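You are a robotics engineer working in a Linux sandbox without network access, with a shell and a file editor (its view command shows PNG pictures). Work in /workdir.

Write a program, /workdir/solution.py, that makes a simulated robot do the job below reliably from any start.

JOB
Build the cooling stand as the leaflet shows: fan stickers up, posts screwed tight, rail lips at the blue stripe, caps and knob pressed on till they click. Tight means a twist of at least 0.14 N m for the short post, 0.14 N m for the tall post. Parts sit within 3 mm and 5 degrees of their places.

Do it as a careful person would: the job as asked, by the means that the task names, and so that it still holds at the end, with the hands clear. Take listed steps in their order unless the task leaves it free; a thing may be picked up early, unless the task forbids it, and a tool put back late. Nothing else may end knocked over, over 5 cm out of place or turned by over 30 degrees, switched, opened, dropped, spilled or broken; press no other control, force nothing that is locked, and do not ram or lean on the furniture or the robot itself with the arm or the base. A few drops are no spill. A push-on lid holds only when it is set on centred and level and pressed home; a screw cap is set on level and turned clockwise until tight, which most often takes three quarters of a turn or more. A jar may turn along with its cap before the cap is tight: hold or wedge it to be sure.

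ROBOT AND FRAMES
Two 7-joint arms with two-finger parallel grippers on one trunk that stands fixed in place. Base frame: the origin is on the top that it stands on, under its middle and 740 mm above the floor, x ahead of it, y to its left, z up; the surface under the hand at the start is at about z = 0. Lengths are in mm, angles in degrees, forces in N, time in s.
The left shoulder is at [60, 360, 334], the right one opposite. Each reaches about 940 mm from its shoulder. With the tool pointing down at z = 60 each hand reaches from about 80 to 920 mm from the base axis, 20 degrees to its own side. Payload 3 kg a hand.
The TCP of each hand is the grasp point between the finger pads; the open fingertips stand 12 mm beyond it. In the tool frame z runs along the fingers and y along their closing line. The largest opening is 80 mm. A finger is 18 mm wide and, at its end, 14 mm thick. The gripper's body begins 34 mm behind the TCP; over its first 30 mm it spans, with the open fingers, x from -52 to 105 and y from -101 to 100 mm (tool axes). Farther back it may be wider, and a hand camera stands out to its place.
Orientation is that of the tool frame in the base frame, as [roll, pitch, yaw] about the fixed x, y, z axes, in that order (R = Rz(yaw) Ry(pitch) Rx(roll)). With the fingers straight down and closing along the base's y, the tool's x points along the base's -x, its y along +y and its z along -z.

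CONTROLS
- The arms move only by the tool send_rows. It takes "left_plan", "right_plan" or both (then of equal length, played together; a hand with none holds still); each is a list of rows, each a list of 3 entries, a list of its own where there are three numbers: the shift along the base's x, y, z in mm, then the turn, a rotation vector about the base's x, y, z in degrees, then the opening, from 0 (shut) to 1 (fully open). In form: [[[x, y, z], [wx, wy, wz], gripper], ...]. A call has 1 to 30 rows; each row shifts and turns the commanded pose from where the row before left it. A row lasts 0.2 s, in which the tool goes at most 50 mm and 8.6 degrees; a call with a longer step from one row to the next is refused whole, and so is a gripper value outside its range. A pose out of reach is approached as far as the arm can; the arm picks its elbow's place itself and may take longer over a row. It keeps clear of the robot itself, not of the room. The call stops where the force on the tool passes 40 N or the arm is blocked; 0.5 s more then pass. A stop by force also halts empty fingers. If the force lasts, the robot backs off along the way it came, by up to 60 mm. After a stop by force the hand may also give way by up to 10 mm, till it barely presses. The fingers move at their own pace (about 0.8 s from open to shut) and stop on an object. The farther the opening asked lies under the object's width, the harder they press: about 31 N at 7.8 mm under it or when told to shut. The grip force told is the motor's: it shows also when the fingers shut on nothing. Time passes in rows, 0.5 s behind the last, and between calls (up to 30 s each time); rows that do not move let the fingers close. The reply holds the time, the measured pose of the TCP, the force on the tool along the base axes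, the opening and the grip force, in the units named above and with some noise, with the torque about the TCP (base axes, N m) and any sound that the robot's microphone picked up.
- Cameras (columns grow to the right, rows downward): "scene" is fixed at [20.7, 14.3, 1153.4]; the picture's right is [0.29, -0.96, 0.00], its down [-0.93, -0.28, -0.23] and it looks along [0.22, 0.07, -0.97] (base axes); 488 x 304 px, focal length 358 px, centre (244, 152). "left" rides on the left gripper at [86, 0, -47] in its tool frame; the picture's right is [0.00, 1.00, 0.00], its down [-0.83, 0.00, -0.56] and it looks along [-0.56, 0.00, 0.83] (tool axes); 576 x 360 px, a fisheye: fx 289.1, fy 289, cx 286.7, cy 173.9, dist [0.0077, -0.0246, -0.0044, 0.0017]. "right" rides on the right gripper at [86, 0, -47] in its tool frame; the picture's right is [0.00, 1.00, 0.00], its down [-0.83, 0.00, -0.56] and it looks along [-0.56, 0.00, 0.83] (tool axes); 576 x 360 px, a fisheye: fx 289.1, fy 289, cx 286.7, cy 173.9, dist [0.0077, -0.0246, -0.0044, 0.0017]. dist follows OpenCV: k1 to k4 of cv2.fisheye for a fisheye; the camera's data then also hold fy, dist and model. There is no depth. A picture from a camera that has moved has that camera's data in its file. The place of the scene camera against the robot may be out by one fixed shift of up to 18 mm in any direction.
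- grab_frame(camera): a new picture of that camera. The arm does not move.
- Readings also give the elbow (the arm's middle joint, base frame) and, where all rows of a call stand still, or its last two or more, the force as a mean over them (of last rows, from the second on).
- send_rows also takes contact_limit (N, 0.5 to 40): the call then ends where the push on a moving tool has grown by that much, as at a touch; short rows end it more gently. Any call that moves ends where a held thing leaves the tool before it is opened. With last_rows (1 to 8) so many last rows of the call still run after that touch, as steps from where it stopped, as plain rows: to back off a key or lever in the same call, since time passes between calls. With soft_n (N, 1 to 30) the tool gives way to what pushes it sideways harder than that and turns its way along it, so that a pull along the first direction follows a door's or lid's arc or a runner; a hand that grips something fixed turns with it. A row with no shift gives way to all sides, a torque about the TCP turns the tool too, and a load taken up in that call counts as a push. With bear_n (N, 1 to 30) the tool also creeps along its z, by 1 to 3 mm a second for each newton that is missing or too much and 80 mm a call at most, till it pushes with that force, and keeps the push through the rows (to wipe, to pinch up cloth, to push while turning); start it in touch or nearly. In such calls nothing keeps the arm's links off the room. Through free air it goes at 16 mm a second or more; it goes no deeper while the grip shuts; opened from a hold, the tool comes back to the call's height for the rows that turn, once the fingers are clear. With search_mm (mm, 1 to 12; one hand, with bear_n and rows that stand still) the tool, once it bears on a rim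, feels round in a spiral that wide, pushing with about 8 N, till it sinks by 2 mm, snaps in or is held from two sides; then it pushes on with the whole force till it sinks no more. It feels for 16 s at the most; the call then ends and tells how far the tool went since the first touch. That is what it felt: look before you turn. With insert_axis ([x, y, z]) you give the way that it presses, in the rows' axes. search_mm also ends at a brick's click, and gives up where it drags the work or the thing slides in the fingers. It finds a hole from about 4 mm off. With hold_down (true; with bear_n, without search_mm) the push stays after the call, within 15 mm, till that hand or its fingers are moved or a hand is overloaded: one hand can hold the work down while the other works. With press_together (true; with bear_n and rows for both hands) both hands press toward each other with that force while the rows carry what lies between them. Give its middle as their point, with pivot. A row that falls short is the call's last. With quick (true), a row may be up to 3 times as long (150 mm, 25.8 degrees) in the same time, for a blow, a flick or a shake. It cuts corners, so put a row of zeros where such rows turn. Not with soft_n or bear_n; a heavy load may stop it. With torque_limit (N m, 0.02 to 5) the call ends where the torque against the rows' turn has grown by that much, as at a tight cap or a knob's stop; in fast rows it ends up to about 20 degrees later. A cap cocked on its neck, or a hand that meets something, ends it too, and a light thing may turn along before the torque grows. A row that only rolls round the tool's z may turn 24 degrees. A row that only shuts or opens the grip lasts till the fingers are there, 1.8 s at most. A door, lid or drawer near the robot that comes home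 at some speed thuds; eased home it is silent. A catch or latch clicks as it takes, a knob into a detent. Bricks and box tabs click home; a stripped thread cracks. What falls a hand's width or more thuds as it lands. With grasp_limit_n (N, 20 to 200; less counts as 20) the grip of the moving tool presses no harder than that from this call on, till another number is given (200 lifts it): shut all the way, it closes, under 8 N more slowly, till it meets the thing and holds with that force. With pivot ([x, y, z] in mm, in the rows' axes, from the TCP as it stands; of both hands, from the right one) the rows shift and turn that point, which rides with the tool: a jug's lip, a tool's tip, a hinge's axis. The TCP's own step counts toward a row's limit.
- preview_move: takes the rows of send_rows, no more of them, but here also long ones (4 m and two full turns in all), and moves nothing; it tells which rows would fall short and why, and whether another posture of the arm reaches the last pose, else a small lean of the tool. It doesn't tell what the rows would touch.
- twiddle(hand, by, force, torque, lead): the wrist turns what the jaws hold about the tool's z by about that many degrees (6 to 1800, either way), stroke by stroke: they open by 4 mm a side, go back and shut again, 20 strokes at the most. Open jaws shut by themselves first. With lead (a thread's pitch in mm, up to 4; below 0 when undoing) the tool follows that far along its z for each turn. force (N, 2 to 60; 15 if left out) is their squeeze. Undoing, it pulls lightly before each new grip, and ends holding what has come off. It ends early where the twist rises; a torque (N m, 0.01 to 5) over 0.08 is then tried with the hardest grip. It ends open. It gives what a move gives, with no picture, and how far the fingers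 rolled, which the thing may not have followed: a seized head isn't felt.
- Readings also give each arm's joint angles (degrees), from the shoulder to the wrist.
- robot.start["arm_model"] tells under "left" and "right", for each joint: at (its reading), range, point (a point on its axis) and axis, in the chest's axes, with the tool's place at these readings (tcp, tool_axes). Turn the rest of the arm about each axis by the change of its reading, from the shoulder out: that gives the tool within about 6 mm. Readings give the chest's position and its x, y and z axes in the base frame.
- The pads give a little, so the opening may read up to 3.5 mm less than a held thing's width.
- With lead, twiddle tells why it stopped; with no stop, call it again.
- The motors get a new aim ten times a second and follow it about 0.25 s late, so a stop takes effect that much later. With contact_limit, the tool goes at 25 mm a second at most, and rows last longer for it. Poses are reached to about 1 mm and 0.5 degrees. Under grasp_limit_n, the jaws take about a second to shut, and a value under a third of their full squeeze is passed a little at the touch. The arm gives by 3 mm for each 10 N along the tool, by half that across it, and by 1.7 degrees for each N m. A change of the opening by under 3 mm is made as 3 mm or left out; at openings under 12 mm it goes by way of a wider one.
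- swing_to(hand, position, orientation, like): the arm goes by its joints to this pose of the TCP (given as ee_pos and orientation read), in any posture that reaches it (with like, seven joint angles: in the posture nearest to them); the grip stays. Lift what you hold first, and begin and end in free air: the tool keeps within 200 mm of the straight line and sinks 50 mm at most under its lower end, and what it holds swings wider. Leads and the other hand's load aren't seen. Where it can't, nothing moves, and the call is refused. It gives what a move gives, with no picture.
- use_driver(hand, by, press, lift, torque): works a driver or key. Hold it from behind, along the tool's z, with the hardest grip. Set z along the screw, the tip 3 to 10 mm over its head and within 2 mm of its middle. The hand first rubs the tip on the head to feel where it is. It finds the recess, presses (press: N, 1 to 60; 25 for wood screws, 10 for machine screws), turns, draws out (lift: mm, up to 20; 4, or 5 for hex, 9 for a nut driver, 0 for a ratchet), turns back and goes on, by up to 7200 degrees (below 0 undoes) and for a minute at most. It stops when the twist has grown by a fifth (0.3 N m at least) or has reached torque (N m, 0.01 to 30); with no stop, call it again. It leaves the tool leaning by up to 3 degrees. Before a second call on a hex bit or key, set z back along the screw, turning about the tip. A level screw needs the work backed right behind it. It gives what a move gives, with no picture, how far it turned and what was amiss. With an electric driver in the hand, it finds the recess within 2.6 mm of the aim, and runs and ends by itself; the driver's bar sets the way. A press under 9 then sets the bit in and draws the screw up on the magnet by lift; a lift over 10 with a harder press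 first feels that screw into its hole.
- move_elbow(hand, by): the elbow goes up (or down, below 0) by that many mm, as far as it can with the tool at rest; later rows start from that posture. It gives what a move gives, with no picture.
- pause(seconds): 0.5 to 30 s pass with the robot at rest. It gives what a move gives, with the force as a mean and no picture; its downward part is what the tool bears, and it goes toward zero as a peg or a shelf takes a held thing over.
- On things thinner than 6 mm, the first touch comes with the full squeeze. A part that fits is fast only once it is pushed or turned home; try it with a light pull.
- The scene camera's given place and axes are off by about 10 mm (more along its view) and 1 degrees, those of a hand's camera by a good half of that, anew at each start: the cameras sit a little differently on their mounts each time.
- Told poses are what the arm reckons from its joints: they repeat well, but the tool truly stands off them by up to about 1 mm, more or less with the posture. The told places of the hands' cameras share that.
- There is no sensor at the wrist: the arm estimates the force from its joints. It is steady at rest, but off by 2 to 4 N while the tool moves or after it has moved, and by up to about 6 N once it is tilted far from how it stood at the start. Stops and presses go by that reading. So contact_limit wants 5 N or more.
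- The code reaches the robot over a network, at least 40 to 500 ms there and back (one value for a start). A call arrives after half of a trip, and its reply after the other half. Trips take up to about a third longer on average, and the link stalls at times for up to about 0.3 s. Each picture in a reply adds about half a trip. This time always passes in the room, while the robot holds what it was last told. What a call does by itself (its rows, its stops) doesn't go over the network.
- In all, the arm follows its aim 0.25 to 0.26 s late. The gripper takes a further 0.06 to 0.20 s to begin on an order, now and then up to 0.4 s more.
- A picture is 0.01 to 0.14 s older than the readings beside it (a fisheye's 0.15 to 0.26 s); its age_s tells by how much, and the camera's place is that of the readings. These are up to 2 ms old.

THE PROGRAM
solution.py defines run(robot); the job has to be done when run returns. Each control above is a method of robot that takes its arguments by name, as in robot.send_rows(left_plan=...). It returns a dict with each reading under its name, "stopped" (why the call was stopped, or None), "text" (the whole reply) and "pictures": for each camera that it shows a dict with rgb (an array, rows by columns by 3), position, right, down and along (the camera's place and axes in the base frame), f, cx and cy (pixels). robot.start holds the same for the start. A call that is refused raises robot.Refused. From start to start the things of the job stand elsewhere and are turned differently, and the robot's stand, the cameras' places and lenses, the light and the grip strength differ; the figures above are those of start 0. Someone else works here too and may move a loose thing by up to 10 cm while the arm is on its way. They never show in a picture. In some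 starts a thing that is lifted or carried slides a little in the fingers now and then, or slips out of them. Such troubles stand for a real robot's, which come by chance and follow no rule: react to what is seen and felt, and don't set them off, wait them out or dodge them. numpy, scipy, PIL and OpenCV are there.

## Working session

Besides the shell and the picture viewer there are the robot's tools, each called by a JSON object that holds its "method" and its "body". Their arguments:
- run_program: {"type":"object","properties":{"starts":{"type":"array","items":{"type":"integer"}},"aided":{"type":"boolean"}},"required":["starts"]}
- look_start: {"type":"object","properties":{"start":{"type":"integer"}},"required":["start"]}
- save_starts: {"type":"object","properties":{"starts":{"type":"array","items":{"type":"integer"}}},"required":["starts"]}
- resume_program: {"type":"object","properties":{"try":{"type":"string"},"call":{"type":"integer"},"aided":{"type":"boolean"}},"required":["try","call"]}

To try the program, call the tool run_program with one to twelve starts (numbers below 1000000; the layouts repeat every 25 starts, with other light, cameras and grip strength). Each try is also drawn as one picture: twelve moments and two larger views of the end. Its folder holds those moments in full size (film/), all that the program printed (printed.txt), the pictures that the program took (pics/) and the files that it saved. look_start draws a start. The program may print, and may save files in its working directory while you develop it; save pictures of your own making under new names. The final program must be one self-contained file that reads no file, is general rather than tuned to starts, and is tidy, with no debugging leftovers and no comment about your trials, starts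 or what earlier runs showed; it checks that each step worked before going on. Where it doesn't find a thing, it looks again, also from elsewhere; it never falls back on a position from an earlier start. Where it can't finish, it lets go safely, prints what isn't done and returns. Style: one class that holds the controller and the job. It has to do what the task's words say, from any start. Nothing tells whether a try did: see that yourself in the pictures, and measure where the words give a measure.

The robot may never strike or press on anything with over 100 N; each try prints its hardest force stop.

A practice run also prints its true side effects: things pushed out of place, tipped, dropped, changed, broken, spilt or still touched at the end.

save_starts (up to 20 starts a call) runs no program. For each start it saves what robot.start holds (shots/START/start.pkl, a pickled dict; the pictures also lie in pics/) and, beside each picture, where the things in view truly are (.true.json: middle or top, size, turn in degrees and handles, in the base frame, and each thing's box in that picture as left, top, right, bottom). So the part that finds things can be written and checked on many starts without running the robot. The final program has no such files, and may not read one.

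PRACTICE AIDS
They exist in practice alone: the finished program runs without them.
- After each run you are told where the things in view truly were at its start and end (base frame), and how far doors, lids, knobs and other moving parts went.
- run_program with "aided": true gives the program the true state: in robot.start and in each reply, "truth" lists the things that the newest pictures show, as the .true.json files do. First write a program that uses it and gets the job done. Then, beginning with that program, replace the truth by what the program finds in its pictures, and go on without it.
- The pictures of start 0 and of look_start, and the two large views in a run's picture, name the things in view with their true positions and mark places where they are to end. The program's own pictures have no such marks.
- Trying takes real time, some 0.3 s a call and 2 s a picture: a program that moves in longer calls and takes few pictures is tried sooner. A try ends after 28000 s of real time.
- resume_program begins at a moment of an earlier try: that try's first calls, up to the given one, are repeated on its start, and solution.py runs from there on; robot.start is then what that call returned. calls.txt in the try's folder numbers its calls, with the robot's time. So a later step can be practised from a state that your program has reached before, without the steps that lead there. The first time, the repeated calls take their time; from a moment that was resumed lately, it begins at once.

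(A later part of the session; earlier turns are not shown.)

```bash
cd /workdir && cat src/c_pictures.py src/d_motion.py
```

```text
# ---------------------------------------------------------------------------------------------------- pictures

MAP_CORNER, MAP_SIZE, MAP_STEP = np.array([-80.0, -900.0]), (420, 900), 2.0
SURVEY = {'left': ((220, 540), (450, 500), (450, 150), (220, 100)),
          'right': ((220, -430), (450, -430), (450, -80), (220, -80))}
COLOURS = ('green', 'grey', 'black', 'red', 'orange', 'blue')


def viewpoint(target, yaw, tilt, away):
    """The tool pose from which the hand's camera looks at a target from some way off."""
    pose = tool_frame(target, yaw, tilt)
    return pose @ frame(-np.array([86, 0, -47]) - away * np.array([-0.56, 0, 0.83]))


def project(view, local):
    """Pixels of points that are given in the fisheye camera's own frame."""
    radius = np.hypot(local[..., 0], local[..., 1]) + 1e-9
    angle = np.arctan2(radius, local[..., 2])
    bent = angle * np.polyval([*view.dist[::-1], 1], angle * angle) / radius
    return local[..., :2] * bent[..., None] * view.focal + view.centre


def in_picture(view, pixels, border=4):
    size = np.array(view.rgb.shape[1::-1])
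    return ((pixels > border) & (pixels < size - border)).all(-1) & (norm(pixels - view.centre, axis=-1) < 290 - border)


def in_sight(view, points, blockers=()):
    """The pixels of points in the base frame, and which of them the camera sees."""
    pixels = project(view, carry(inv(view.camera), points))
    seen = in_picture(view, pixels)
    seen[seen] = ~hidden(view.blockers + list(blockers), view.camera[:3, 3], points[seen], 1.0)
    return pixels, seen


def sample(image, pixels, how=cv2.INTER_LINEAR):
    spots = pixels.reshape(len(pixels), -1, 2).astype(np.float32)
    return cv2.remap(image, spots, None, how).reshape(pixels.shape[:-1] + image.shape[2:])


def blurred(image, width):
    return cv2.GaussianBlur(image, (0, 0), width)


def ramp(values, zero, one):
    return np.clip((values - zero) / (one - zero), 0, 1)


def tints(rgb, blur):
    """Greenness, warmth and lightness of each pixel. Shade changes only the last, sunlight hardly the first."""
    red, green, blue = np.moveaxis(np.log(blurred(rgb, blur) + 6), -1, 0)
    return np.dstack([green - (red + blue) / 2, red - blue, (red + green + blue) / 3])


def table_tint(view):
    """The tints of the table in a picture that shows mostly table."""
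    pixels, seen = in_sight(view, np.array(list(itertools.product(range(0, 700, 12), range(-540, 560, 12), [0.0]))))
    values = sample(tints(view.rgb, 2), pixels[seen])
    return np.median(values[values[:, 0] > np.percentile(values[:, 0], 45)], axis=0)


def colour_maps(rgb, table):
    """How much each pixel belongs to each of the COLOURS, judged against the table."""
    greenness, warmth, light = np.moveaxis(tints(rgb, 0.9) - table.astype(np.float32), -1, 0)
    plain = ramp(warmth, -0.55, -0.3) * ramp(warmth, 0.75, 0.45)
    green = plain * ramp(greenness, -0.065, -0.03)
    weight = (blurred(green, 1.5) > 0.8) + np.float32(1e-3)
    shade = light - blurred(light * weight, 15) / blurred(weight, 15)
    neutral, dark = plain * ramp(greenness, -0.32, -0.22), ramp(shade, -0.25, -0.55)
    black = neutral * np.maximum(dark * (1 - green), ramp(shade, -0.7, -1.0))
    return dict(green=np.maximum(green - black, 0), grey=neutral * (1 - green) * (1 - dark), black=black,
                red=ramp(greenness, -0.2, -0.34) * ramp(warmth, 0.15, 0.4), blue=ramp(warmth, -0.3, -0.65),
                orange=ramp(greenness, -0.28, -0.16) * ramp(warmth, 0.7, 1.0))


def top_view(views, height):
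    """The colours of a level plane on the map's grid, drawn from the views that look down on it most steeply."""
    grid = np.full(MAP_SIZE + (3,), float(height))
    grid[..., :2] = MAP_CORNER + MAP_STEP * np.moveaxis(np.indices(MAP_SIZE), 0, -1)
    total, colours = np.full(MAP_SIZE, 1e-6, np.float32), dict.fromkeys(COLOURS, 0)
    for view in views:
        coarse = grid[1::3, 1::3].reshape(-1, 3)
        ray = view.camera[:3, 3] - coarse
        weight = in_sight(view, coarse)[1] * ramp(ray[:, 2] / norm(ray, axis=1), 0.4, 1) ** 4 * 400 / norm(ray, axis=1)
        weight = cv2.erode(weight.reshape(MAP_SIZE[0] // 3, -1).astype(np.float32), None)
        weight, pixels = cv2.resize(weight, MAP_SIZE[::-1]), project(view, carry(inv(view.camera), grid))
        total += weight
        colours = {name: colours[name] + weight * sample(view.colours[name], pixels) for name in COLOURS}
    return {name: colours[name] / (total + 1e-3) for name in COLOURS}


def cover(solids, grown=0, corner=MAP_CORNER, size=MAP_SIZE):
    """A map of the ground that the solids cover."""
    mask = np.ones(size, np.uint8)
    for solid in solids:
        cells = (corners(solid)[:, :2] - corner) / MAP_STEP
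        cv2.fillConvexPoly(mask, cv2.convexHull(np.int32(16 * cells[:, ::-1])), 0, shift=4)
    return (cv2.distanceTransform(mask, cv2.DIST_L2, 3) * MAP_STEP <= grown).astype(np.float32)


def stencil(solids, pose, grown=0):
    """The same as a small map round the origin."""
    half = int(max(np.abs(corners(solid)[:, :2]).max() for solid in placed(solids, pose)) / MAP_STEP) + 14
    return cover(placed(solids, pose), grown, -half * MAP_STEP, (2 * half + 1,) * 2)


def mean_under(colour, mask):
    return cv2.filter2D(colour, -1, mask / mask.sum(), borderType=cv2.BORDER_CONSTANT)


def best_places(poses, match, count, apart):
    """The best few places for any of the poses, as (score, pose). match(pose) rates every cell of the map."""
    scores = np.array([match(pose) for pose in poses])
    best, places = scores.max(0), []
    for _ in range(count):
        cell = np.unravel_index(best.argmax(), MAP_SIZE)
        pose = nudged(poses[scores[(..., *cell)].argmax()], (*MAP_CORNER + MAP_STEP * np.array(cell), 0))
        places.append((float(best[cell]), pose))
        cv2.circle(best, (int(cell[1]), int(cell[0])), int(apart / MAP_STEP), -1, -1)
    return places


def altered(pose, x, pivot=None):
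    """The pose moved by three shifts and three turns, along the axes of a pivot frame or else of its own."""
    pivot = pose if pivot is None else pivot
    return pivot @ nudged(np.eye(4), x[:3], x[3:6]) @ inv(pivot) @ pose


def seen_edges(view, camera, model, pose, blockers):
    """The model's edge samples that the camera sees as outline or marks."""
    edges, eye = model.edges, carry(inv(pose), camera[:3, 3])
    facing = np.einsum('nkj,nj->nk', edges[:, 2:], eye - edges[:, 0]) > 0
    shown = facing[:, 0] != facing[:, 1]
    for i, solid in enumerate(model.solids):
        others = shown & (model.owner != i)
        shown[others] = ~hidden([solid], eye, edges[others, 0], 0.3)
    edges = edges[shown]
    edges = edges[in_picture(view, project(view, carry(inv(camera) @ pose, edges[:, 0])))]
    return edges[~hidden(view.blockers + list(blockers), camera[:3, 3], carry(pose, edges[:, 0]), 1.0)]


def edge_pixels(view, relative, edges):
    """Where the edge samples lie in the picture, and which way they run there."""
    pixels = project(view, carry(relative, edges[:, 0]))
    along = project(view, carry(relative, edges[:, 0] + 0.1 * edges[:, 1])) - pixels
    return pixels, along / (norm(along, axis=1, keepdims=True) + 1e-9)


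def find_edges(view, relative, edges, reach):
    """Looks across each edge sample for a step in the picture. Gives its pixel, the way across, and if it was found."""
    pixels, along = edge_pixels(view, relative, edges)
    across = along[:, ::-1] * [1, -1]
    steps = np.arange(-reach - 1.5, reach + 1.6, 0.5)
    spots = (pixels[:, None, None] + steps[:, None, None] * across[:, None, None]
             + np.array([-1.5, -0.5, 0.5, 1.5])[:, None] * along[:, None, None])
    strip = sample(view.rgb, spots, cv2.INTER_CUBIC).mean(2)
    slope, steps = norm(strip[:, 3:] - strip[:, :-3], axis=2), steps[:-3] + 0.75
    peaks = (slope[:, 1:-1] >= slope[:, :-2]) & (slope[:, 1:-1] >= slope[:, 2:])
    best = (slope[:, 1:-1] * peaks * np.exp(-0.5 * (steps[1:-1] / reach) ** 2)).argmax(1)
    rows = np.arange(len(edges))
    before, top, after = (slope[rows, best + k] for k in range(3))
    offset = steps[best + 1] + np.clip(0.25 * (before - after) / (before - 2 * top + after - 1e-9), -0.5, 0.5)
    return pixels + offset[:, None] * across, across, peaks[rows, best] & (top > 7)


def gradients(rgb):
    """The products xx, xy and yy of the picture's gradient, summed over its channels."""
    dx, dy = (cv2.Sobel(blurred(rgb, 0.7), -1, *order) / 8 for order in ((1, 0), (0, 1)))
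    return np.dstack([(dx * dx).sum(2), (dx * dy).sum(2), (dy * dy).sum(2)])


def vote(views, model, scene, spread, blockers):
    """Rough numbers for fit_edges, by trial: those that lay the model's edges on the sharpest steps."""
    x, chance = np.zeros(len(spread)), np.random.default_rng(0)
    for width in (1, 0.35, 0.12):
        moves = np.vstack([0 * x, chance.normal(0, width, (1500, len(x)))])
        votes = [np.zeros((1, len(moves)))]
        for view in views:
            camera, pose = scene(x, view)
            edges = seen_edges(view, camera, model, pose, blockers)
            edges = edges[::1 + len(edges) // 200]
            if not len(edges):
                continue
            pixels, along = edge_pixels(view, inv(camera) @ pose, edges)
            slopes = np.stack([100 * (project(view, carry(np.linalg.solve(*scene(x + step / 100, view)), edges[:, 0]))
                                      - pixels) for step in np.diag(spread)], axis=1)
            blur = np.clip(0.15 * width * np.sqrt((slopes ** 2).sum((1, 2)).mean()), 0.3, 4)
            products = sample(blurred(view.gradients, blur), pixels[:, None] + moves @ slopes)
            u, v = along.T
            across, lengthwise = (np.sqrt(np.abs(products @ weights.T[..., None]))[..., 0] for weights in (
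                np.array([v * v, -2 * u * v, u * u]), np.array([u * u, 2 * u * v, v * v])))
            strength = np.maximum(across - 0.7 * lengthwise, 0)
            votes.append(strength / (strength + 3))
        away = ((x / np.maximum(spread, 1e-9) + moves) ** 2).sum(1)
        x = x + moves[(np.vstack(votes).mean(0) - 0.003 * away).argmax()] * spread
    return x


def fit_edges(views, model, scene, spread, blockers=(), reaches=None):
    """Finds the numbers x for which the model's edges fall on those of the pictures.

    scene(x, view) gives the poses of the camera and of the model, and spread how far each number may be from zero.
    The fit starts from a vote, or else from zero with the given reaches in pixels.
    The result holds x, how unsure each number is, the share of the edges in view that matched, and their count.
    """
    def misses(values):
        return np.concatenate([((project(view, carry(np.linalg.solve(*scene(values, view)), points)) - pixels)
                                * across).sum(1) for view, points, pixels, across in matches])

    spread = np.asarray(spread, float)
    free = np.diag(spread)[spread > 0]
    x = 0 * spread if reaches else vote(views, model, scene, spread, blockers)
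    for reach in reaches or (3, 2, 2):
        matches, count = [], 0
        for view in views:
            camera, pose = scene(x, view)
            edges = seen_edges(view, camera, model, pose, blockers)
            if len(edges):
                pixels, across, found = find_edges(view, inv(camera) @ pose, edges, reach)
                matches.append((view, edges[found, 0], pixels[found], across[found]))
                count += len(edges)
        if not count:
            return Record(x=0 * x, doubt=spread, share=0.0, count=0)
        miss = misses(x)
        slopes = np.stack([(misses(x + 0.01 * step) - miss) / 0.01 for step in free], axis=1)
        here, move, scale = x[spread > 0] / spread[spread > 0], np.zeros(len(free)), max(reach / 4, 0.4)
        for softness in (3, 2, 1.5, 1, 1, 1):
            weights = 1 / (1 + ((miss + slopes @ move) / (softness * scale)) ** 2) / (3 * scale) ** 2
            certainty = slopes.T @ (slopes * weights[:, None]) + np.eye(len(free))
            move = -np.linalg.solve(certainty, slopes.T @ (weights * miss) + here)
        x = x + move @ free
    return Record(x=x, doubt=np.sqrt(np.diag(inv(certainty))) @ free, share=(np.abs(misses(x)) < 1).sum() / count,
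                  count=count)


def filled(views, model, pose, blockers=()):
    """The share of the model's body in view that shows its colours."""
    values = []
    for view in views:
        pixels, seen = in_sight(view, carry(pose, model.body), blockers)
        if seen.any():
            values.append(sum(sample(view.colours[name], pixels[seen]) for name in model.colours))
    return float(np.minimum(np.concatenate(values), 1).mean()) if values else 0.0


def planar(model, pose, doubt):
    """The spread for a part that has only been shifted and turned on what it lies on."""
    spin = 0 if model.round and abs(pose[2, 2]) > 0.9 else np.degrees(doubt / max(model.size.max() / 2, 15))
    return doubt, doubt, 0, 0, 0, spin


def fit_pose(views, model, pose, spread, pivot=None, blockers=()):
    """Fits a model near a pose; the spread is along the pivot's axes, by default those of the base at its middle."""
    pivot = frame(middle(model, pose)) if pivot is None else pivot
    fit = fit_edges(views, model, lambda x, view: (view.camera, altered(pose, x, pivot)), spread, blockers)
    fit.pose = altered(pose, fit.x, pivot)
    fit.filled = filled(views, model, fit.pose, blockers)
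    fit.score = fit.share * fit.filled
    return fit


class Trouble(Exception):
    """A step could not be carried out."""


class StandBuilder:
    """Drives both arms, keeps track of where things are, and builds the stand."""

    def __init__(self, robot):
        self.robot = robot
        self.now = dict(robot.start)
        self.limits = np.array(robot.start['arm_model']['right']['range'])
        self.aim = {hand: self.pose(hand) for hand in HANDS}
        self.jaws = {hand: 1.0 for hand in HANDS}
        self.mount = {}
        self.held = {hand: None for hand in HANDS}
        self.plate = None
        self.leaflet = None
        self.edges = -540, 540
        self.dbg = {}
        self.parts = []
        self.seats = seats()
        self.clutter = []
        self.lens = {}
        self.tint = {}
        self.stances = {}
        self.shunned = []
        self.taken_spots = []

    # ------------------------------------------------------------------------------------------ readings and rows

    def pose(self, hand):
        roll, pitch, yaw = self.now[hand + '_orientation']
        return frame(self.now[hand + '_ee_pos'], yaw, pitch, roll)

    def joints(self, hand):
        return np.array(self.now[hand + '_joint angles'])

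    def opening(self, hand):
        return self.now[hand + '_gripper_width']

    def send(self, hand, rows, **options):
        """Plays rows of (shift, spin) and keeps the commanded pose up to date."""
        plan = [[list(map(float, shift)), list(map(float, spin)), self.jaws[hand]] for shift, spin in rows]
        self.now = self.robot.send_rows(**{hand + '_plan': plan}, **options)
        for shift, spin in rows:
            self.aim[hand] = nudged(self.aim[hand], shift, spin)
        halted = bool(self.now['stopped']) or 'out of reach' in self.now['text']
        if halted or 'bear_n' in options:
            self.aim[hand] = self.pose(hand)
        return not halted

    def rows_to(self, hand, goal, step):
        shift, spin = difference(self.aim[hand], goal)
        count = int(max(1, np.ceil(norm(shift) / step), np.ceil(norm(spin) / 8)))
        return [(shift / count, spin / count)] * count

    def glide(self, hand, goal, step=25, **options):
        """Goes straight to a pose and comes to rest. Tells whether nothing stopped it."""
        rows = self.rows_to(hand, goal, step) + STILL
        return all(self.send(hand, rows[i:i + 30], **options) for i in range(0, len(rows), 30))

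    def grip(self, hand, width):
        self.jaws[hand] = float(np.clip(width / 80, 0, 1))
        self.send(hand, STILL)

    # ------------------------------------------------------------------------------------------ keeping clear

    def room(self):
        """The walls and the leaflet. Until the leaflet is found, the whole back of the table counts as taken."""
        walls = [box(3000, 200, 0, 2000, 0, self.edges[0] - 135), box(200, 3000, 0, 2000, 890)]
        if self.leaflet is not None:
            return walls + placed(LEAFLET_BULK, self.leaflet)
        return walls + [solid for y in (-400, 0, 400) for solid in placed(LEAFLET_BULK, frame((470, y, 0), -90))]

    def things(self, without=()):
        """The plate and the parts that are not in a hand."""
        solids = [solid for part in self.parts if part.pose is not None and not any(part is other for other in without)
                  for solid in placed(part.model.solids, part.pose)]
        if self.plate is not None:
            solids += placed(MODELS['plate'].solids + PLATE_PARTS, self.plate)
        return solids + self.clutter

    def arm_gap(self, hand, links, other_joints):
        """How far the arm's links stay from the room, from the robot and from the things on the table."""
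        points = arm_points(links)
        far = ARM_LINKS >= 3
        heights = points[..., 2] - ARM_RADII
        gaps = [(distance(self.room() + CAMERA_STAND + ARM_BASE[OTHER[hand]], points) - ARM_RADII).min(-1),
                (distance(ARM_BASE[hand], points[:, far]) - ARM_RADII[far]).min(-1), heights.min(-1) - 30,
                sphere_gap(points, ARM_RADII, *arm_spheres(OTHER[hand], other_joints)) - 10]
        if heights.min() < 140:
            gaps.append((distance(self.things(), points[:, far]) - ARM_RADII[far]).min(-1))
        return np.minimum.reduce(gaps)

    def self_gap(self, links, shape):
        """How far the wrist, the hand and its load stay from the shoulder and the upper arm."""
        points = arm_points(links)
        outer = np.concatenate([points[:, -5:], on_link(links[-1], shape)], axis=1)
        inner = ARM_LINKS <= 1
        gaps = norm(outer[:, :, None] - points[:, None, inner], axis=-1) - ARM_RADII[inner]
        return (gaps.min(2) - np.r_[ARM_RADII[-5:], shape[:, 3]]).min(1)

    def hand_gap(self, hand, points, radii, other_joints, without=()):
        """How far spheres on the hand stay from everything but the table."""
        fixed = self.room() + CAMERA_STAND + ARM_BASE['left'] + ARM_BASE['right']
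        return np.minimum.reduce([(distance(self.things(without), points) - radii).min(-1),
                                  (distance(fixed, points) - radii).min(-1) - 4,
                                  (distance(BASE_COLUMNS, points) - np.where(radii > 4, radii + 28, 0)).min(-1),
                                  sphere_gap(points, radii, *arm_spheres(OTHER[hand], other_joints)) - 10])

    def strain(self, hand, joints):
        """What speaks against each posture: joints near their ends, an elbow swung out, a singular arm, little room."""
        links = arm_frames(hand, joints)
        gap = np.minimum(self.arm_gap(hand, links, parked(OTHER[hand], links[-1][0][0])),
                         self.self_gap(links, HAND_BODY[-7:]))
        spare = np.minimum(joints - self.limits[:, 0], self.limits[:, 1] - joints)
        jacobian = np.stack([np.c_[np.cross(axes[..., 2], links[-1][0] - origin) / 300, axes[..., 2]]
                             for origin, axes in links[:7]], axis=1)
        weakest = np.linalg.svd(jacobian, compute_uv=False)[:, -1]
        cost = ((np.maximum(25 - spare, 0) / 12) ** 2).sum(1) + (0.15 / weakest) ** 2 + (joints[:, 2] / 70) ** 2 \
            + (joints[:, 4] / 130) ** 2 + (np.maximum(45 - gap, 0) / 25) ** 2
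        return np.where(gap > 5, cost, np.inf)

    def reach(self, hand, poses):
        """The best posture in which to begin a straight run through the poses, and its cost."""
        first = track = cost = None
        for pose in poses:
            joints = postures(hand, pose, self.limits)
            if not len(joints):
                return np.inf, None
            strain = self.strain(hand, joints)
            if first is None:
                first, track, cost = joints, joints, strain
                continue
            jumps = cdist(track, joints)
            nearest = jumps.argmin(1)
            track, cost = joints[nearest], np.maximum(cost, strain[nearest]) + (jumps.min(1) / 50) ** 4
        cost = cost + np.abs(first - self.joints(hand)).max(1) / 400
        return (cost.min(), first[cost.argmin()]) if cost.min() < 25 else (np.inf, None)

    def way_gaps(self, hand, joints, other=None):
        """The least gap of arm, hand and load in each of the postures."""
        shape = np.vstack([HAND_BODY, finger_points(self.opening(hand))[::3]])
        part = self.held[hand]
        if part is not None:
            edge = part.model.edges[:, 0]
            load = carry(part.grasp, edge[np.linspace(0, len(edge) - 1, 60).astype(int)])
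            shape = np.vstack([shape, np.c_[load, np.full(len(load), 2)]])
        links = arm_frames(hand, joints)
        points, other = on_link(links[-1], shape), self.joints(OTHER[hand]) if other is None else other
        return np.minimum.reduce([self.arm_gap(hand, links, other) + 10, self.self_gap(links, shape) + 10,
                                  self.hand_gap(hand, points, shape[:, 3], other),
                                  (points[..., 2] - shape[:, 3]).min(1) - 10])

    def way_is_clear(self, hand, start, end):
        """Whether a swing of all joints from one posture to another keeps clear; near its ends it may be as tight."""
        joints = np.linspace(start, end, int(np.abs(end - start).max() / 4) + 3)
        gaps, share = self.way_gaps(hand, joints), np.linspace(0, 1, len(joints))
        wanted = np.minimum(22, np.minimum(gaps[0] + 60 * share, gaps[-1] + 60 * (1 - share)) - 6)
        return bool((gaps >= np.maximum(wanted, min(gaps[0], gaps[-1], 2) - 1)).all())

    def stops(self, hand, start, goal):
        """Postures that a way may pass through: above its ends, drawn back over the base, and scattered between."""
        stops = []
        for end in (start, goal):
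            pose = tool_pose(hand, end)
            outward = (pose[:3, 3] - SHOULDER * (MIRROR if hand == 'left' else 1)) * [1, 1, 0]
            for out, up in ((0, 70), (0, 180), (60, 60), (130, 130), (-110, 110)):
                above = postures(hand, nudged(pose, out * outward / norm(outward) + [0, 0, up]), self.limits)
                if len(above):
                    stops.append(above[norm(above - end, axis=1).argmin()])
        drawn = [np.r_[np.clip(mix[0] + mix[2], -20, 50), HOME[1:6], mix[6]] for mix in np.linspace(start, goal, 3)]
        drawn += [np.r_[end[0], np.clip(end[1], -60, -10), end[2], 125, end[4], 80, end[6]] for end in (start, goal)]
        stops += drawn + [(stop + end) / 2 for stop in drawn for end in (start, goal)]
        yield stops
        chance = np.random.default_rng(0)
        scattered = np.array(stops)[chance.integers(len(stops), size=80)] + chance.normal(0, 20, (80, 7))
        yield stops + list(np.clip(scattered, self.limits[:, 0] + 6, self.limits[:, 1] - 6))

    def route(self, hand, goal):
        """Postures that lead to the goal by clear swings, or None."""
        start = self.joints(hand)
        if self.way_is_clear(hand, start, goal):
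            return [goal]
        wanted = np.clip(self.way_gaps(hand, np.array([start, goal])).min(), 12, 25)
        for stops in self.stops(hand, start, goal):
            stops = [start, goal] + list(np.array(stops)[self.way_gaps(hand, np.array(stops)) >= wanted])
            queue, done = [(0.0, 0.0, [0])], set()
            while queue:
                _, length, way = heapq.heappop(queue)
                if way[-1] in done or (len(way) > 1 and not self.way_is_clear(hand, stops[way[-2]], stops[way[-1]])):
                    continue
                if way[-1] == 1:
                    return [stops[i] for i in way[1:]]
                done.add(way[-1])
                for i in set(range(len(stops))) - done:
                    longer = length + 15 + norm(stops[i] - stops[way[-1]])
                    heapq.heappush(queue, (longer + 1.5 * norm(stops[i] - goal) + 15 * (i != 1), longer, way + [i]))
        return None

    def swing(self, hand, goal, splits=3):
        """Swings to a posture, in halves where the tool would stray far from the straight line."""
        start = self.joints(hand)
        tcp = arm_frames(hand, np.linspace(start, goal, 13))[-1][0]
        stray = norm(tcp - np.linspace(tcp[0], tcp[-1], 13), axis=1).max()
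        if not splits or (stray < 130 and tcp[:, 2].min() > min(tcp[0, 2], tcp[-1, 2]) - 30):
            pose = tool_pose(hand, goal)
            angles = Rotation.from_matrix(pose[:3, :3]).as_euler('xyz', degrees=True)
            try:
                self.now = self.robot.swing_to(hand=hand, position=pose[:3, 3].tolist(), orientation=angles.tolist(),
                                               like=goal.tolist())
            except self.robot.Refused as refusal:
                if not splits:
                    raise Trouble(f'the {hand} arm would not swing: {refusal}')
            else:
                self.aim[hand] = self.pose(hand) if self.now['stopped'] else pose
                if self.now['stopped']:
                    raise Trouble(f"the {hand} arm was stopped on its way: {self.now['stopped']}")
                return
        self.swing(hand, (start + goal) / 2, splits - 1)
        self.swing(hand, goal, splits - 1)

    def follow(self, hand, goal):
        way = self.route(hand, goal)
        if way is None:
            raise Trouble(f'the {hand} arm finds no clear way')
        for stop in way:
            self.swing(hand, stop)

    def travel(self, hand, goal):
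        """Takes the other arm out of the way, then swings to a posture."""
        other, spot = OTHER[hand], tool_pose(hand, goal)[:3, 3]
        rest = parked(other, spot)
        if np.abs(self.joints(other) - rest).max() > 8:
            if self.route(other, rest) is None:
                self.follow(hand, parked(hand, np.array([400, 0])))
            self.follow(other, rest)
        self.follow(hand, goal)

    def visit(self, hand, poses):
        """Travels to the easiest of the poses. Tells whether one could be reached."""
        options = [self.reach(hand, [pose]) for pose in poses]
        for _, joints in sorted((option for option in options if option[1] is not None), key=lambda o: o[0]):
            rest = parked(OTHER[hand], tool_pose(hand, joints)[:3, 3])
            if self.way_gaps(hand, joints[None], rest)[0] > 15:
                try:
                    self.travel(hand, joints)
                    return True
                except Trouble:
                    continue
        return False
```

```bash
cd /workdir && cat src/e_seeing.py src/f_planning.py
```

```text
    # ------------------------------------------------------------------------------------------ finding things

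    def look(self, hand):
        """A picture from a hand's camera at rest, with the camera's pose and what stands in its way."""
        self.send(hand, STILL)
        picture = self.robot.grab_frame(camera=hand)['pictures'][hand]
        told = frame(picture['position'])
        told[:3, :3] = np.array([picture['right'], picture['down'], picture['along']]).T
        tool = told @ inv(self.lens.setdefault(hand, inv(self.pose(hand)) @ told))
        blockers = placed(finger_solids(self.opening(hand)), tool) + CAMERA_STAND + ARM_BASE['left'] + ARM_BASE['right']
        for arm in HANDS:
            points = arm_points(arm_frames(arm, self.joints(arm)))
            blockers += [rod(2 * r, z - r, z + r, x, y) for (x, y, z), r in zip(points, ARM_RADII) if z < told[2, 3]]
        blockers += placed([box(150, 206, -110, 12, 30)], self.pose(OTHER[hand]))
        view = Record(rgb=picture['rgb'].astype(np.float32), focal=np.array([picture['f'], picture['fy']]),
                      centre=np.array([picture['cx'], picture['cy']]), dist=list(picture['dist']), told=told,
                      camera=told @ self.mount.get(hand, np.eye(4)), tool=tool, blockers=blockers)
        if hand not in self.tint:
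            self.tint[hand] = table_tint(view)
        view.colours, view.gradients = colour_maps(view.rgb, self.tint[hand]), gradients(view.rgb)
        return view

    def look_at(self, hand, target, yaws, tilt, away):
        """A list with one picture of the target, or with none if the arm cannot get there."""
        return [self.look(hand)] if self.visit(hand, [viewpoint(target, yaw, tilt, away) for yaw in yaws]) else []

    def find_plate(self, views):
        """The plate is a grey slab with table round it and a blue stripe along one side."""
        colours, plate = top_view(views, PLATE_TOP), MODELS['plate']
        seated = [solid for seat in self.seats if seat.done for solid in placed(seat.part.model.solids, seat.pose)]

        def match(pose):
            inside = stencil(plate.solids, pose)
            rim = stencil(plate.solids, pose, 24) - stencil(plate.solids, pose, 6)
            stripe = stencil([box(200, 14, 0, 1, 0, -89)], pose)
            return (mean_under(colours['green'], rim) + mean_under(colours['grey'] + colours['black'], inside)
                    + 0.5 * mean_under(colours['blue'], stripe))

        score, pose = best_places([frame(yaw=yaw) for yaw in range(0, 360, 4)], match, 1, 0)[0]
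        if score < 1.3:
            raise Trouble('the plate was not found')
        return max((fit_pose(views, plate, way, (4, 4, 0, 0, 0, 1.5), blockers=placed(seated, way))
                    for way in (pose, pose @ frame(yaw=180))), key=lambda fit: fit.share).pose

    def calibrate(self, hand, views):
        """Works out how the hand's camera really sits on its mount, from pictures of the plate from several sides."""
        plate, spread = MODELS['plate'], np.array([10, 10, 0, 0, 0, 3, 6, 6, 8, 1, 1, 1.0])
        start, side = self.find_plate(views), 1 if hand == 'right' else -1
        self.place_plate(start)
        for yaw, tilt, away in ((0, 0, 230), (60, 25, 260), (120, 0, 230), (180, 0, 230), (-60, 0, 230)):
            views = views + self.look_at(hand, carry(start, (0, 0, PLATE_TOP)), side * yaw + np.array([0, -20, 20]),
                                         tilt, away)
        marks = []
        for view in views:
            fit = fit_pose([view], plate, start, (12, 12, 6, 0.5, 0.5, 1.5))
            if fit.share > 0.45 and fit.count > 250:
                points = seen_edges(view, view.camera, plate, fit.pose, ())[::10, 0]
                marks.append((view, points, project(view, carry(inv(view.camera) @ fit.pose, points))))

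        def scene(x, view):
            return altered(view.told, x[6:]), altered(start, x[:6])

        def misses(x):
            return np.concatenate([(project(view, carry(np.linalg.solve(*scene(x * spread, view)), points))
                                    - pixels).ravel() for view, points, pixels in marks] + [x])

        rough = least_squares(misses, 0 * spread, loss='cauchy', f_scale=2).x * spread
        fit = fit_edges(views, plate, lambda x, view: scene(rough + x, view), spread, reaches=(5, 4, 3, 2, 2))
        if fit.share < 0.55 or fit.doubt[6:9].max() > 1:
            raise Trouble(f'the {hand} camera could not be calibrated')
        self.mount[hand] = altered(np.eye(4), (rough + fit.x)[6:])
        for view in views:
            view.camera = view.told @ self.mount[hand]
        return views

    def place_plate(self, pose):
        """Notes where the plate is; what is seated on it goes with it."""
        self.plate = pose
        for seat in self.seats:
            if seat.done:
                seat.part.pose = pose @ seat.pose

    def find_furniture(self, views):
        """The leaflet's front edge, and the wall just beyond the table's right edge."""
        green = top_view(views, 0)['green']

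        def match(pose):
            front, sheet = stencil([box(420, 24, 0, 1, 0, -14)], pose), stencil([box(420, 40, 0, 1, 0, 22)], pose)
            sides = stencil([box(26, 30, 0, 1, x, 10) for x in (-226, 226)], pose)
            return (mean_under(green, front) + mean_under(green, sides)) / 2 - mean_under(green, sheet)

        score, pose = best_places([frame(yaw=yaw) for yaw in range(-134, -45, 2)], match, 1, 0)[0]
        if score > 0.6:
            self.leaflet = pose
        table = MAP_CORNER[1] + MAP_STEP * np.flatnonzero(green[130:260].mean(0) > 0.6)
        self.edges = min(table[0], -540), max(table[-1], 540)

    def floor_under(self, spot):
        """The height of whatever a loose part would lie on there."""
        solids = self.things([part for part in self.parts if not part.seated])
        return max([0.0] + [pose[2, 3] + half[2] for pose, half, is_round in solids if half[0] > 14
                            and distance([(pose, half, is_round)], np.array([[*spot[:2], pose[2, 3]]]))[0] < 0])

    def guesses(self, kind, colours, count):
        """Poses in which a part of this kind would explain a patch of colour that no known part explains."""
        model = MODELS[kind]
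        known = [solid for part in self.parts if set(part.model.colours) & set(model.colours)
                 for solid in placed(part.model.solids, part.pose)]
        known += placed([box(440, 400, 0, 1, 0, 200)], self.leaflet) if self.leaflet is not None else []
        known += placed(MODELS['plate'].solids, self.plate) if 'grey' in model.colours else []
        table = box(820, self.edges[1] - self.edges[0], 0, 1, 340, np.mean(self.edges))
        colour = sum(colours[name] for name in model.colours) * cover([table]) * (1 - cover(known, 3))

        def match(pose):
            rim = stencil(model.solids, pose, 8) - stencil(model.solids, pose, 2)
            return mean_under(colour, stencil(model.solids, pose)) - mean_under(colour + colours['black'] / 4, rim)

        for poses in resting_poses(kind):
            for score, pose in best_places(poses, match, count, model.size.min() + 4):
                centre = middle(model, pose)
                for floor in {self.floor_under(centre), 12 * (kind == 'guard')} if score > 0.2 else ():
                    yield resting(model, pose, floor)
                    if len(model.solids) > 1 and not (model.round and upright(pose)):
                        yield resting(model, altered(pose, (0, 0, 0, 0, 0, 180), frame(centre)), floor)

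    def find_parts(self, views):
        """Lists the loose parts afresh, large ones first, so that small ones are not seen in them."""
        self.parts = [part for part in self.parts if part.seated]
        colours = top_view(views, 12)
        for kind in ('lipped rail', 'plain rail', 'fan', 'guard', 'tall post', 'short post', 'knob', 'cap'):
            model, wanted = MODELS[kind], sum(seat.kind == kind and not seat.done for seat in self.seats)
            fits = []
            for pose in self.guesses(kind, colours, wanted + 2) if wanted else ():
                near = sorted((view for view in views if in_sight(view, carry(pose, model.body))[1].mean() > 0.3),
                              key=lambda view: norm((view.camera - pose)[:3, 3]))[:4]
                fits.append(fit_pose(near, model, pose, planar(model, pose, 3), blockers=self.things()))
            for fit in sorted(fits, key=lambda fit: -fit.score):
                others = [solid for part in self.parts for solid in placed(part.model.solids, part.pose)]
                if wanted and fit.score > 0.25 and distance(others, carry(fit.pose, model.body)).min() > 0:
                    self.parts.append(Record(kind=kind, model=model, pose=fit.pose, grasp=None, seated=False, score=fit.score))
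                    wanted -= 1
            self.dbg[kind] = [(round(float(f.share), 2), round(f.filled, 2), middle(model, f.pose).round().tolist()) for f in sorted(fits, key=lambda fit: -fit.score)]
        raised_guards = [part.pose[:3, 3] for part in self.parts if part.kind == 'guard' and 6 < part.pose[2, 3] < 18]
        if len(raised_guards) > 1 and not self.clutter:
            one, other = max(itertools.combinations(raised_guards, 2), key=lambda pair: norm(pair[0] - pair[1]))
            self.clutter = placed([box(norm(one - other) + 110, 34, -12, 0)], frame((one + other) / 2, heading(one - other)))

    def survey(self, shift=(0, 0)):
        """Looks over the whole table with both hands and finds the plate, the furniture and the loose parts."""
        views = []
        for hand in HANDS:
            self.grip(hand, 80)
            own = [view for spot in SURVEY[hand] for view in self.look_at(hand, (*np.add(spot, shift), 0), [0], 34, 420)]
            views += own if hand in self.mount else self.calibrate(hand, own)
        self.place_plate(self.find_plate(views))
        self.find_furniture(views)
        self.find_parts(views)

    # ------------------------------------------------------------------------------------------ choosing moves

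    def stance(self, hand, tool, part, lift=HOVER):
        """The cost of coming straight down to a tool pose with the fingers round the part, and the posture above it."""
        key = (hand, id(part), lift, (np.round(tool, 1) + 0).tobytes())
        if key not in self.stances:
            shape = np.vstack([HAND_BODY, finger_points(part.model.size[1] + 2 * FINGER_ROOM)])
            points = np.array([carry(raised(tool, height), shape[:, :3]) for height in (0, 15, 35, lift)])
            gap = self.hand_gap(hand, points, shape[:, 3], parked(OTHER[hand], tool[:3, 3]), [part]).min()
            shunned = any(hand == other and norm(shift) < 8 and norm(spin) < 8
                          for other, pose in self.shunned for shift, spin in [difference(pose, tool)])
            self.stances[key] = np.inf, None
            if gap > 0.5 and not shunned:
                cost, joints = self.reach(hand, [raised(tool, lift), tool])
                self.stances[key] = cost + (max(8 - gap, 0) / 3) ** 2, joints
        return self.stances[key]

    def takes(self, part, pose, tilts):
        """The ways to take hold of the part at a pose, easiest first; tilts are pairs for taking and setting down."""
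        options = [Record(cost=self.stance(hand, pose @ grip, part)[0], hand=hand, grip=grip, tilt=after)
                   for before, after in tilts for grip in grips(part.model, pose, before, after) for hand in HANDS]
        return sorted((option for option in options if option.cost < np.inf), key=lambda option: option.cost)

    def seat_cost(self, part, seat, hand, grip, end):
        """The cost of seating the part at an end pose. A post needs room for a stroke as well."""
        cost = self.stance(hand, end @ grip, part, seat.lift)[0]
        if seat.screwed and cost < np.inf:
            room = [self.stance(hand, end @ frame(yaw=-angle) @ grip, part, seat.lift)[0] for angle in STROKE]
            cost += np.sum(np.cumsum(np.array(room) > 12) > 0) if room[1] < np.inf else np.inf
        return cost

    def to_seat(self, part, pose, seat, tilts):
        """The easiest move that takes the part from a pose to its seat in one grip, or None."""
        best = Record(cost=np.inf)
        for take in self.takes(part, pose, [(tilt, tilt) for tilt in tilts]) if upright(pose) else ():
            for angle in part.model.turns if take.cost < best.cost else ():
                end = self.plate @ seat.pose @ frame(yaw=angle)
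                cost = take.cost + self.seat_cost(part, seat, take.hand, take.grip, end)
                if cost < best.cost:
                    best = Record(cost=cost, hand=take.hand, grip=take.grip, end=seat.pose @ frame(yaw=angle), rest=None)
        return best if best.cost < np.inf else None

    def seat_tilts(self, part, seat):
        """The least tilts of the hand with which the seat can be served."""
        end = self.plate @ seat.pose
        for tilts in TILTS:
            if any(self.seat_cost(part, seat, hand, grip, end) < 20
                   for tilt in tilts for grip in grips(part.model, end, tilt, tilt) for hand in HANDS):
                return tilts
        raise Trouble(f'no hand reaches the place of the {seat.kind}')

    def free_spots(self, part, seat):
        """Spots on the table for setting a part down: roomy, easy to reach and on the way to its seat."""
        here, there = middle(part.model, part.pose)[:2], (self.plate @ seat.pose)[:2, 3]
        grid = np.array([here] + list(itertools.product(range(170, 620, 30), range(-510, 511, 30))))
        points = np.c_[grid, np.full(len(grid), 10)]
        room = distance(self.things([part]) + self.room() + CAMERA_STAND, points)
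        cost = (norm(grid - here, axis=1) + norm(grid - there, axis=1) + 3 * np.maximum(110 - room, 0)
                + 4 * np.maximum(230 - distance(BASE_COLUMNS, points), 0))
        spots = []
        for i in np.argsort(cost):
            if room[i] > 35 and all(norm(grid[i] - spot) > 70 for spot in spots + self.taken_spots):
                spots.append(grid[i])
        return spots[:14]

    def to_table(self, part, seat, tilts, helps):
        """The easiest move that sets the part down on the table in a pose that helps, or None."""
        takes = list({(take.hand, take.tilt): take for take in self.takes(part, part.pose, tilts)[::-1]}.values())
        around = self.things([part]) + self.room()
        for spot in self.free_spots(part, seat) if takes else ():
            moves = []
            for take, yaw in itertools.product(takes, range(0, 360, 30)):
                tool = tool_frame((*spot, 0), yaw, take.tilt)
                rest = resting(part.model, tool @ inv(take.grip))
                tool[2, 3] = max((rest @ take.grip)[2, 3], headroom(take.tilt))
                if distance(around, carry(rest, part.model.edges[::5, 0])).min() > 20:
                    moves.append(Record(cost=take.cost + self.stance(take.hand, tool, part)[0], hand=take.hand,
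                                        grip=take.grip, tool=tool, rest=rest))
            for move in sorted(moves, key=lambda move: move.cost)[:12]:
                if move.cost < 30 and helps(move.rest):
                    return move
        return None

    def next_move(self, part, seat):
        """The move that brings a part nearer to its seat: straight there, turned toward upright, or to a better spot."""
        self.stances = {}
        tilts = self.seat_tilts(part, seat)
        level = [[(tilt, tilt) for tilt in group] for group in TILTS]

        def ready(pose):
            return self.to_seat(part, pose, seat, tilts) if upright(pose) else self.takes(part, pose, FLIPS)

        if upright(part.pose):
            attempts = [(pairs, ready) for pairs in level]
            move = ready(part.pose)
        else:
            attempts = [(FLIPS, ready), (FLIPS, lambda pose: True)] + [(pairs, ready) for pairs in level]
            move = None
        for pairs, helps in attempts + [(sum(level, []), lambda pose: norm((pose - part.pose)[:3, 3]) > 100)]:
            move = move or self.to_table(part, seat, pairs, helps)
        if move is None:
            raise Trouble(f'no hand can take the {part.kind}')
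        return move
```

```bash
cd /workdir && cat dev/t16.py dev/plan.py dev/fake.py dev/exp_common.py dev/show.py; ls dev runs shots | head -120
```

```text
from plan import *
shape=np.vstack([HAND_BODY,finger_points(30)])
print([(t,round((shape[:,3]-carry(tool_frame((0,0,0),0,t),shape[:,:3])[:,2]).max(),1)) for t in (-45,-32,-30,-15,0,15,30,45,58,60)])
for n in map(int,sys.argv[1:]) if len(sys.argv)>1 else range(25):
    b=builder(n); out=[]; t0=time.time()
    for seat in b.seats:
        c=[p for p in b.parts if p.kind==seat.kind and not hasattr(p,'done')]
        if not c: 
            b.parts.append(Record(kind=seat.kind,model=MODELS[seat.kind],pose=b.plate@seat.pose,done=1)); out.append('-'); continue
        p=min(c,key=lambda p:norm(p.pose[:2,3]-(b.plate@seat.pose)[:2,3])); o=seat.kind[0]+':'
        try:
          for k in range(5):
            m=b.next_move(p,seat); T=p.pose@m.grip; t=np.degrees(np.arcsin(-T[2,0]))
            o+=f'{m.hand[0]}{m.cost:.0f}'+(f'/{t:.0f}' if abs(t)>1 else '')
            if m.rest is None: break
            p.pose=m.rest; o+='>'
        except Trouble as e: o+=f'!!{e} {p.pose[:2,3].round()}'
        p.pose=b.plate@seat.pose; p.done=1; out.append(o)
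    print(n,f'{time.time()-t0:.0f}s',' '.join(out),flush=True)
from fake import *
NAMES={'small fan':'fan','fan guard':'guard','pin cap':'cap','speed knob':'knob'}
L=pickle.load(open('/workdir/dev/layouts.pkl','rb'))
def builder(n):
    b=StandBuilder(Fake(pickle.load(open(f'/workdir/shots/{n}/start.pkl','rb')))); b.stances={}; b.edges=(-580,580) if min(t["centre"][1] for t in L[n])>-540 else (-780,580)
    for t in L[n]:
        k=NAMES.get(t['name'],t['name'])
        if k=='leaflet': b.leaflet=frame(t['centre'][:2]+[0],t['yaw'])@frame((0,-96,0))
        elif k=='cooler plate': b.plate=frame(t['centre'][:2]+[0],t['yaw'])
        elif k in MODELS:
            P=frame(t['centre'][:2]+[t['foot_top_z'][0]+.3],t['yaw'])
            if t['tilt']==90: P=frame(t['centre'][:2]+[12.8],t['yaw'],90)@frame((0,0,-t['size'][2]/2))
            b.parts.append(Record(kind=k,model=MODELS[k],pose=P,grasp=None,seated=False))
    if b.leaflet is None: b.leaflet=frame((650,60,0),-90)
    return b
import sys,time; sys.path.insert(0,'/workdir/dev')
import numpy as np, pickle
from sol import *
np.set_printoptions(suppress=True,precision=2,linewidth=170)
class Fake:
    class Refused(Exception): pass
    def __init__(s,start): s.start=start; s.st=dict(start); s.n=0; s.lim=np.array(start['arm_model']['right']['range'])
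    def setq(s,h,q):
        P=tool_pose(h,q); s.st=dict(s.st); s.st[h+'_joint angles']=list(q); s.st[h+'_ee_pos']=P[:3,3].tolist(); s.st[h+'_orientation']=Rotation.from_matrix(P[:3,:3]).as_euler('xyz',degrees=True).tolist()
    def swing_to(s,hand,position,orientation,like): s.setq(hand,np.array(like)); s.n+=1; return s.st
    def send_rows(s,**k):
        for h in HANDS:
            if h+'_plan' in k:
                q=np.array(s.st[h+'_joint angles']); P=tool_pose(h,q)
                for d,w,g in k[h+'_plan']:
                    P=nudged(P,d,w)
                    if np.any(d) or np.any(w):
                        Q=postures(h,P,s.lim+[-3,3],1.); q=Q[norm(Q-q,axis=1).argmin()]
                s.setq(h,q); s.st[h+'_gripper_width']=g*80
        return s.st
    def grab_frame(s,camera): return {}


import pickle
np.set_printoptions(suppress=True,precision=2,linewidth=190)
def mkview(r,hand):
    p=r['pictures'][hand]; told=np.eye(4); told[:3,:3]=np.array([p['right'],p['down'],p['along']]).T; told[:3,3]=p['position']
    ro,pi,ya=r[hand+'_orientation']; tool=frame(r[hand+'_ee_pos'],ya,pi,ro)
    return Record(hand=hand,rgb=p['rgb'].astype(np.float32),told=told,tool=tool,focal=np.array([p['f'],p['fy']]),centre=np.array([p['cx'],p['cy']]),dist=list(p['dist']),
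       blockers=placed(finger_solids(r[hand+'_gripper_width']),tool))
NAMES={'small fan':'fan','fan guard':'guard','pin cap':'cap','speed knob':'knob'}
class Logger:
    def __init__(s,robot): s.robot=robot; s.start=robot.start; s.Refused=robot.Refused; s.f=open('calls.log','w'); s.n=0
    def __getattr__(s,name):
        def call(**k):
            s.n+=1; d={a:(b if not a.endswith('plan') else (len(b),np.sum([x[0] for x in b],0).round(1).tolist(),np.sum([x[1] for x in b],0).round(1).tolist(),round(b[-1][2],2))) for a,b in k.items()}
            d={a:np.round(b,1).tolist() if isinstance(b,list) else b for a,b in d.items()}
            s.f.write(f'{s.n} {name} {d}\n'); s.f.flush()
            try: r=getattr(s.robot,name)(**k)
            except s.Refused as e: s.f.write(f'     REFUSED {e}\n'); raise
            h=k.get('hand') or ('left' if 'left_plan' in k else 'right')
            if h+'_ee_pos' in r:
                extra=[l for l in r['text'].split('\n') if not l.startswith(('left_','right_','chest','t:','left joints','right joints'))]
                s.f.write(f"     t{r['t']} {r[h+'_ee_pos']} {r[h+'_orientation']} F{r[h+'_contact_force']} T{r[h+'_torque']} w{r[h+'_gripper_width']} g{r[h+'_grip_force']} q{np.round(r[h+'_joint angles']).astype(int).tolist()} {' | '.join(extra)}\n"); s.f.flush()
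            return r
        return call
class X(StandBuilder):
    def __init__(s,robot): super().__init__(Logger(robot)); s.stances={}
    def setup(s,n):
        cal=pickle.load(open('/workdir/dev/cal.pkl','rb')); truth=pickle.load(open(f'/workdir/runs/008_start{n}/data.pkl','rb'))[2]
        s.plate=cal[n,'left'][0]; s.mount={h:cal[n,h][1] for h in HANDS}; s.log=[]
        for t in truth:
            k=NAMES.get(t['name'],t['name'])
            if k=='leaflet': s.leaflet=frame(t['centre'][:2]+[0],t['yaw'])@frame((0,-96,0))
            elif k in MODELS:
                P=frame(t['centre'][:2]+[t['foot_top_z'][0]+.3],t['yaw'])
                if t['tilt']==90: P=frame(t['centre'][:2]+[12.8],t['yaw'],90)@frame((0,0,-t['size'][2]/2))
                s.parts.append(Record(kind=k,model=MODELS[k],pose=P,grasp=None))
    def say(s,h,tag):
        n=s.now; extra=[l for l in n['text'].split('\n') if not l.startswith(('left_','right_','chest','t:','left joints','right joints'))]
        print(f"{tag}: t{n['t']:.0f} p",carry(inv(s.plate),s.pose(h)[:3,3]),'F',n[h+'_contact_force'],'T',n[h+'_torque'],'w',n[h+'_gripper_width'],n[h+'_grip_force'],' | '.join(extra))
    def look(s,h,tag=''):
        s.send(h,STILL); r={**s.now,**s.robot.grab_frame(camera=h)}; r['tag']=tag; r['hand']=h; r['grasp']=s.held[h] and s.held[h].grasp; s.log.append(r); v=mkview(r,h); v.truth=r.get('truth'); return v
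    def settle(s,h,goal):
        for k in range(3):
            d,w=difference(s.pose(h),goal)
            if norm(d)<.15 and norm(w)<.15: break
            if not s.glide(h,nudged(s.aim[h],d,w)): raise Trouble('settle')
    def best(s,h,tools,up=70):
        o=[(s.reach(h,[raised(T,up),T]),T) for T in tools]; (c,q),T=min(o,key=lambda o:o[0][0]); print('cost',[round(x[0][0],1) for x in o]); return q,T
    def pick(s,h,part,tools,width):
        q,T=s.best(h,tools); s.grip(h,width); s.travel(h,q); s.look(h,'hover '+part.kind)
        s.glide(h,raised(T,15)); s.glide(h,T,step=8); s.settle(h,T); s.look(h,'at '+part.kind); s.grip(h,0); s.say(h,'closed')
        part.grasp=inv(s.pose(h))@part.pose; part.pose=None; s.held[h]=part; s.look(h,'held '+part.kind)
        s.glide(h,raised(T,70)); s.say(h,'lifted')
    def measure(s,h,spread=(2,1,1,1,1,1)):
        part=s.held[h]; v=s.look(h,'over '+part.kind); cam=v.told@s.mount[h]
        f=fit_edges([v],part.model,lambda x,v:(cam,v.tool@altered(part.grasp,x)),spread,(6,4,3,2,2)); part.grasp=altered(part.grasp,f.x)
        v.blockers=v.blockers+placed(part.model.solids,v.tool@part.grasp)+[so for p in s.parts if p.pose is not None for so in placed(p.model.solids,p.pose)]
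        g=fit_edges([v],MODELS['plate'],lambda x,v:(cam,altered(s.plate,x)),[2,2,.3,.1,.1,1],(6,4,3,2,2))
        print('  hand',f.x,f.doubt,round(f.share,2),f.count,' plate',g.x,round(g.share,2),g.count)
        return altered(s.plate,g.x)
    def dump(s): pickle.dump(s.log,open('log.pkl','wb'))
from data import *
# usage: show.py run tagfilter cols [scale] [i0 i1]
log=pickle.load(open(f'/workdir/runs/{sys.argv[1]}/log.pkl','rb')); ims=[]
for i,r in enumerate(log):
    if any(r['tag'].startswith(t) for t in sys.argv[2].split(',')):
        im=(255*(r['pictures'][r['hand']]['rgb'][::-1,::-1,::-1]/255)**.75).astype(np.uint8).copy()
        if len(sys.argv)>4 and float(sys.argv[4])>1: im=cv2.resize(im[:230,150:430],None,fx=float(sys.argv[4]),fy=float(sys.argv[4]),interpolation=cv2.INTER_CUBIC)
        cv2.putText(im,f"{i} {r['tag']}",(5,im.shape[0]-8),0,.5,(0,255,255),1); ims.append(im)
if len(sys.argv)>6: ims=ims[int(sys.argv[5]):int(sys.argv[6])]
cv2.imwrite('/workdir/m.png',grid(ims,int(sys.argv[3])))
dev:
base.py
cal.pkl
data.py
exp_collect.py
exp_common.py
exp_fan.py
exp_post.py
exp_post2.py
exp_probe.py
exp_stand.py
fake.py
fit0.py
kin.py
layouts.pkl
layouts.py
mk.sh
old_c.py
old_f.py
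plan.py
show.py
sol.py
t1.py
t10.py
t11.py
t12.py
t13.py
t14.py
t15.py
t16.py
t17.py
t18.py
t19.py
t2.py
t20.py
t21.py
t22.py
t23.py
t3.py
t4.py
t5.py
t6.py
t7.py
t8.py
t9.py
v1.py
viz.py
x_lr.pkl
x_r.pkl

runs:
003_start6
004_start0
005_start0
006_start0
007_start0
008_start1
008_start11
008_start13
008_start14
008_start16
008_start22
008_start23
008_start4
009_start22
010_start22
011_start22
012_start22
013_start22
014_start22
015_start22
016_start1
017_start1

shots:
0
1
10
11
12
13
14
15
16
17
18
19
2
20
21
22
23
24
3
4
5
6
7
8
9
```

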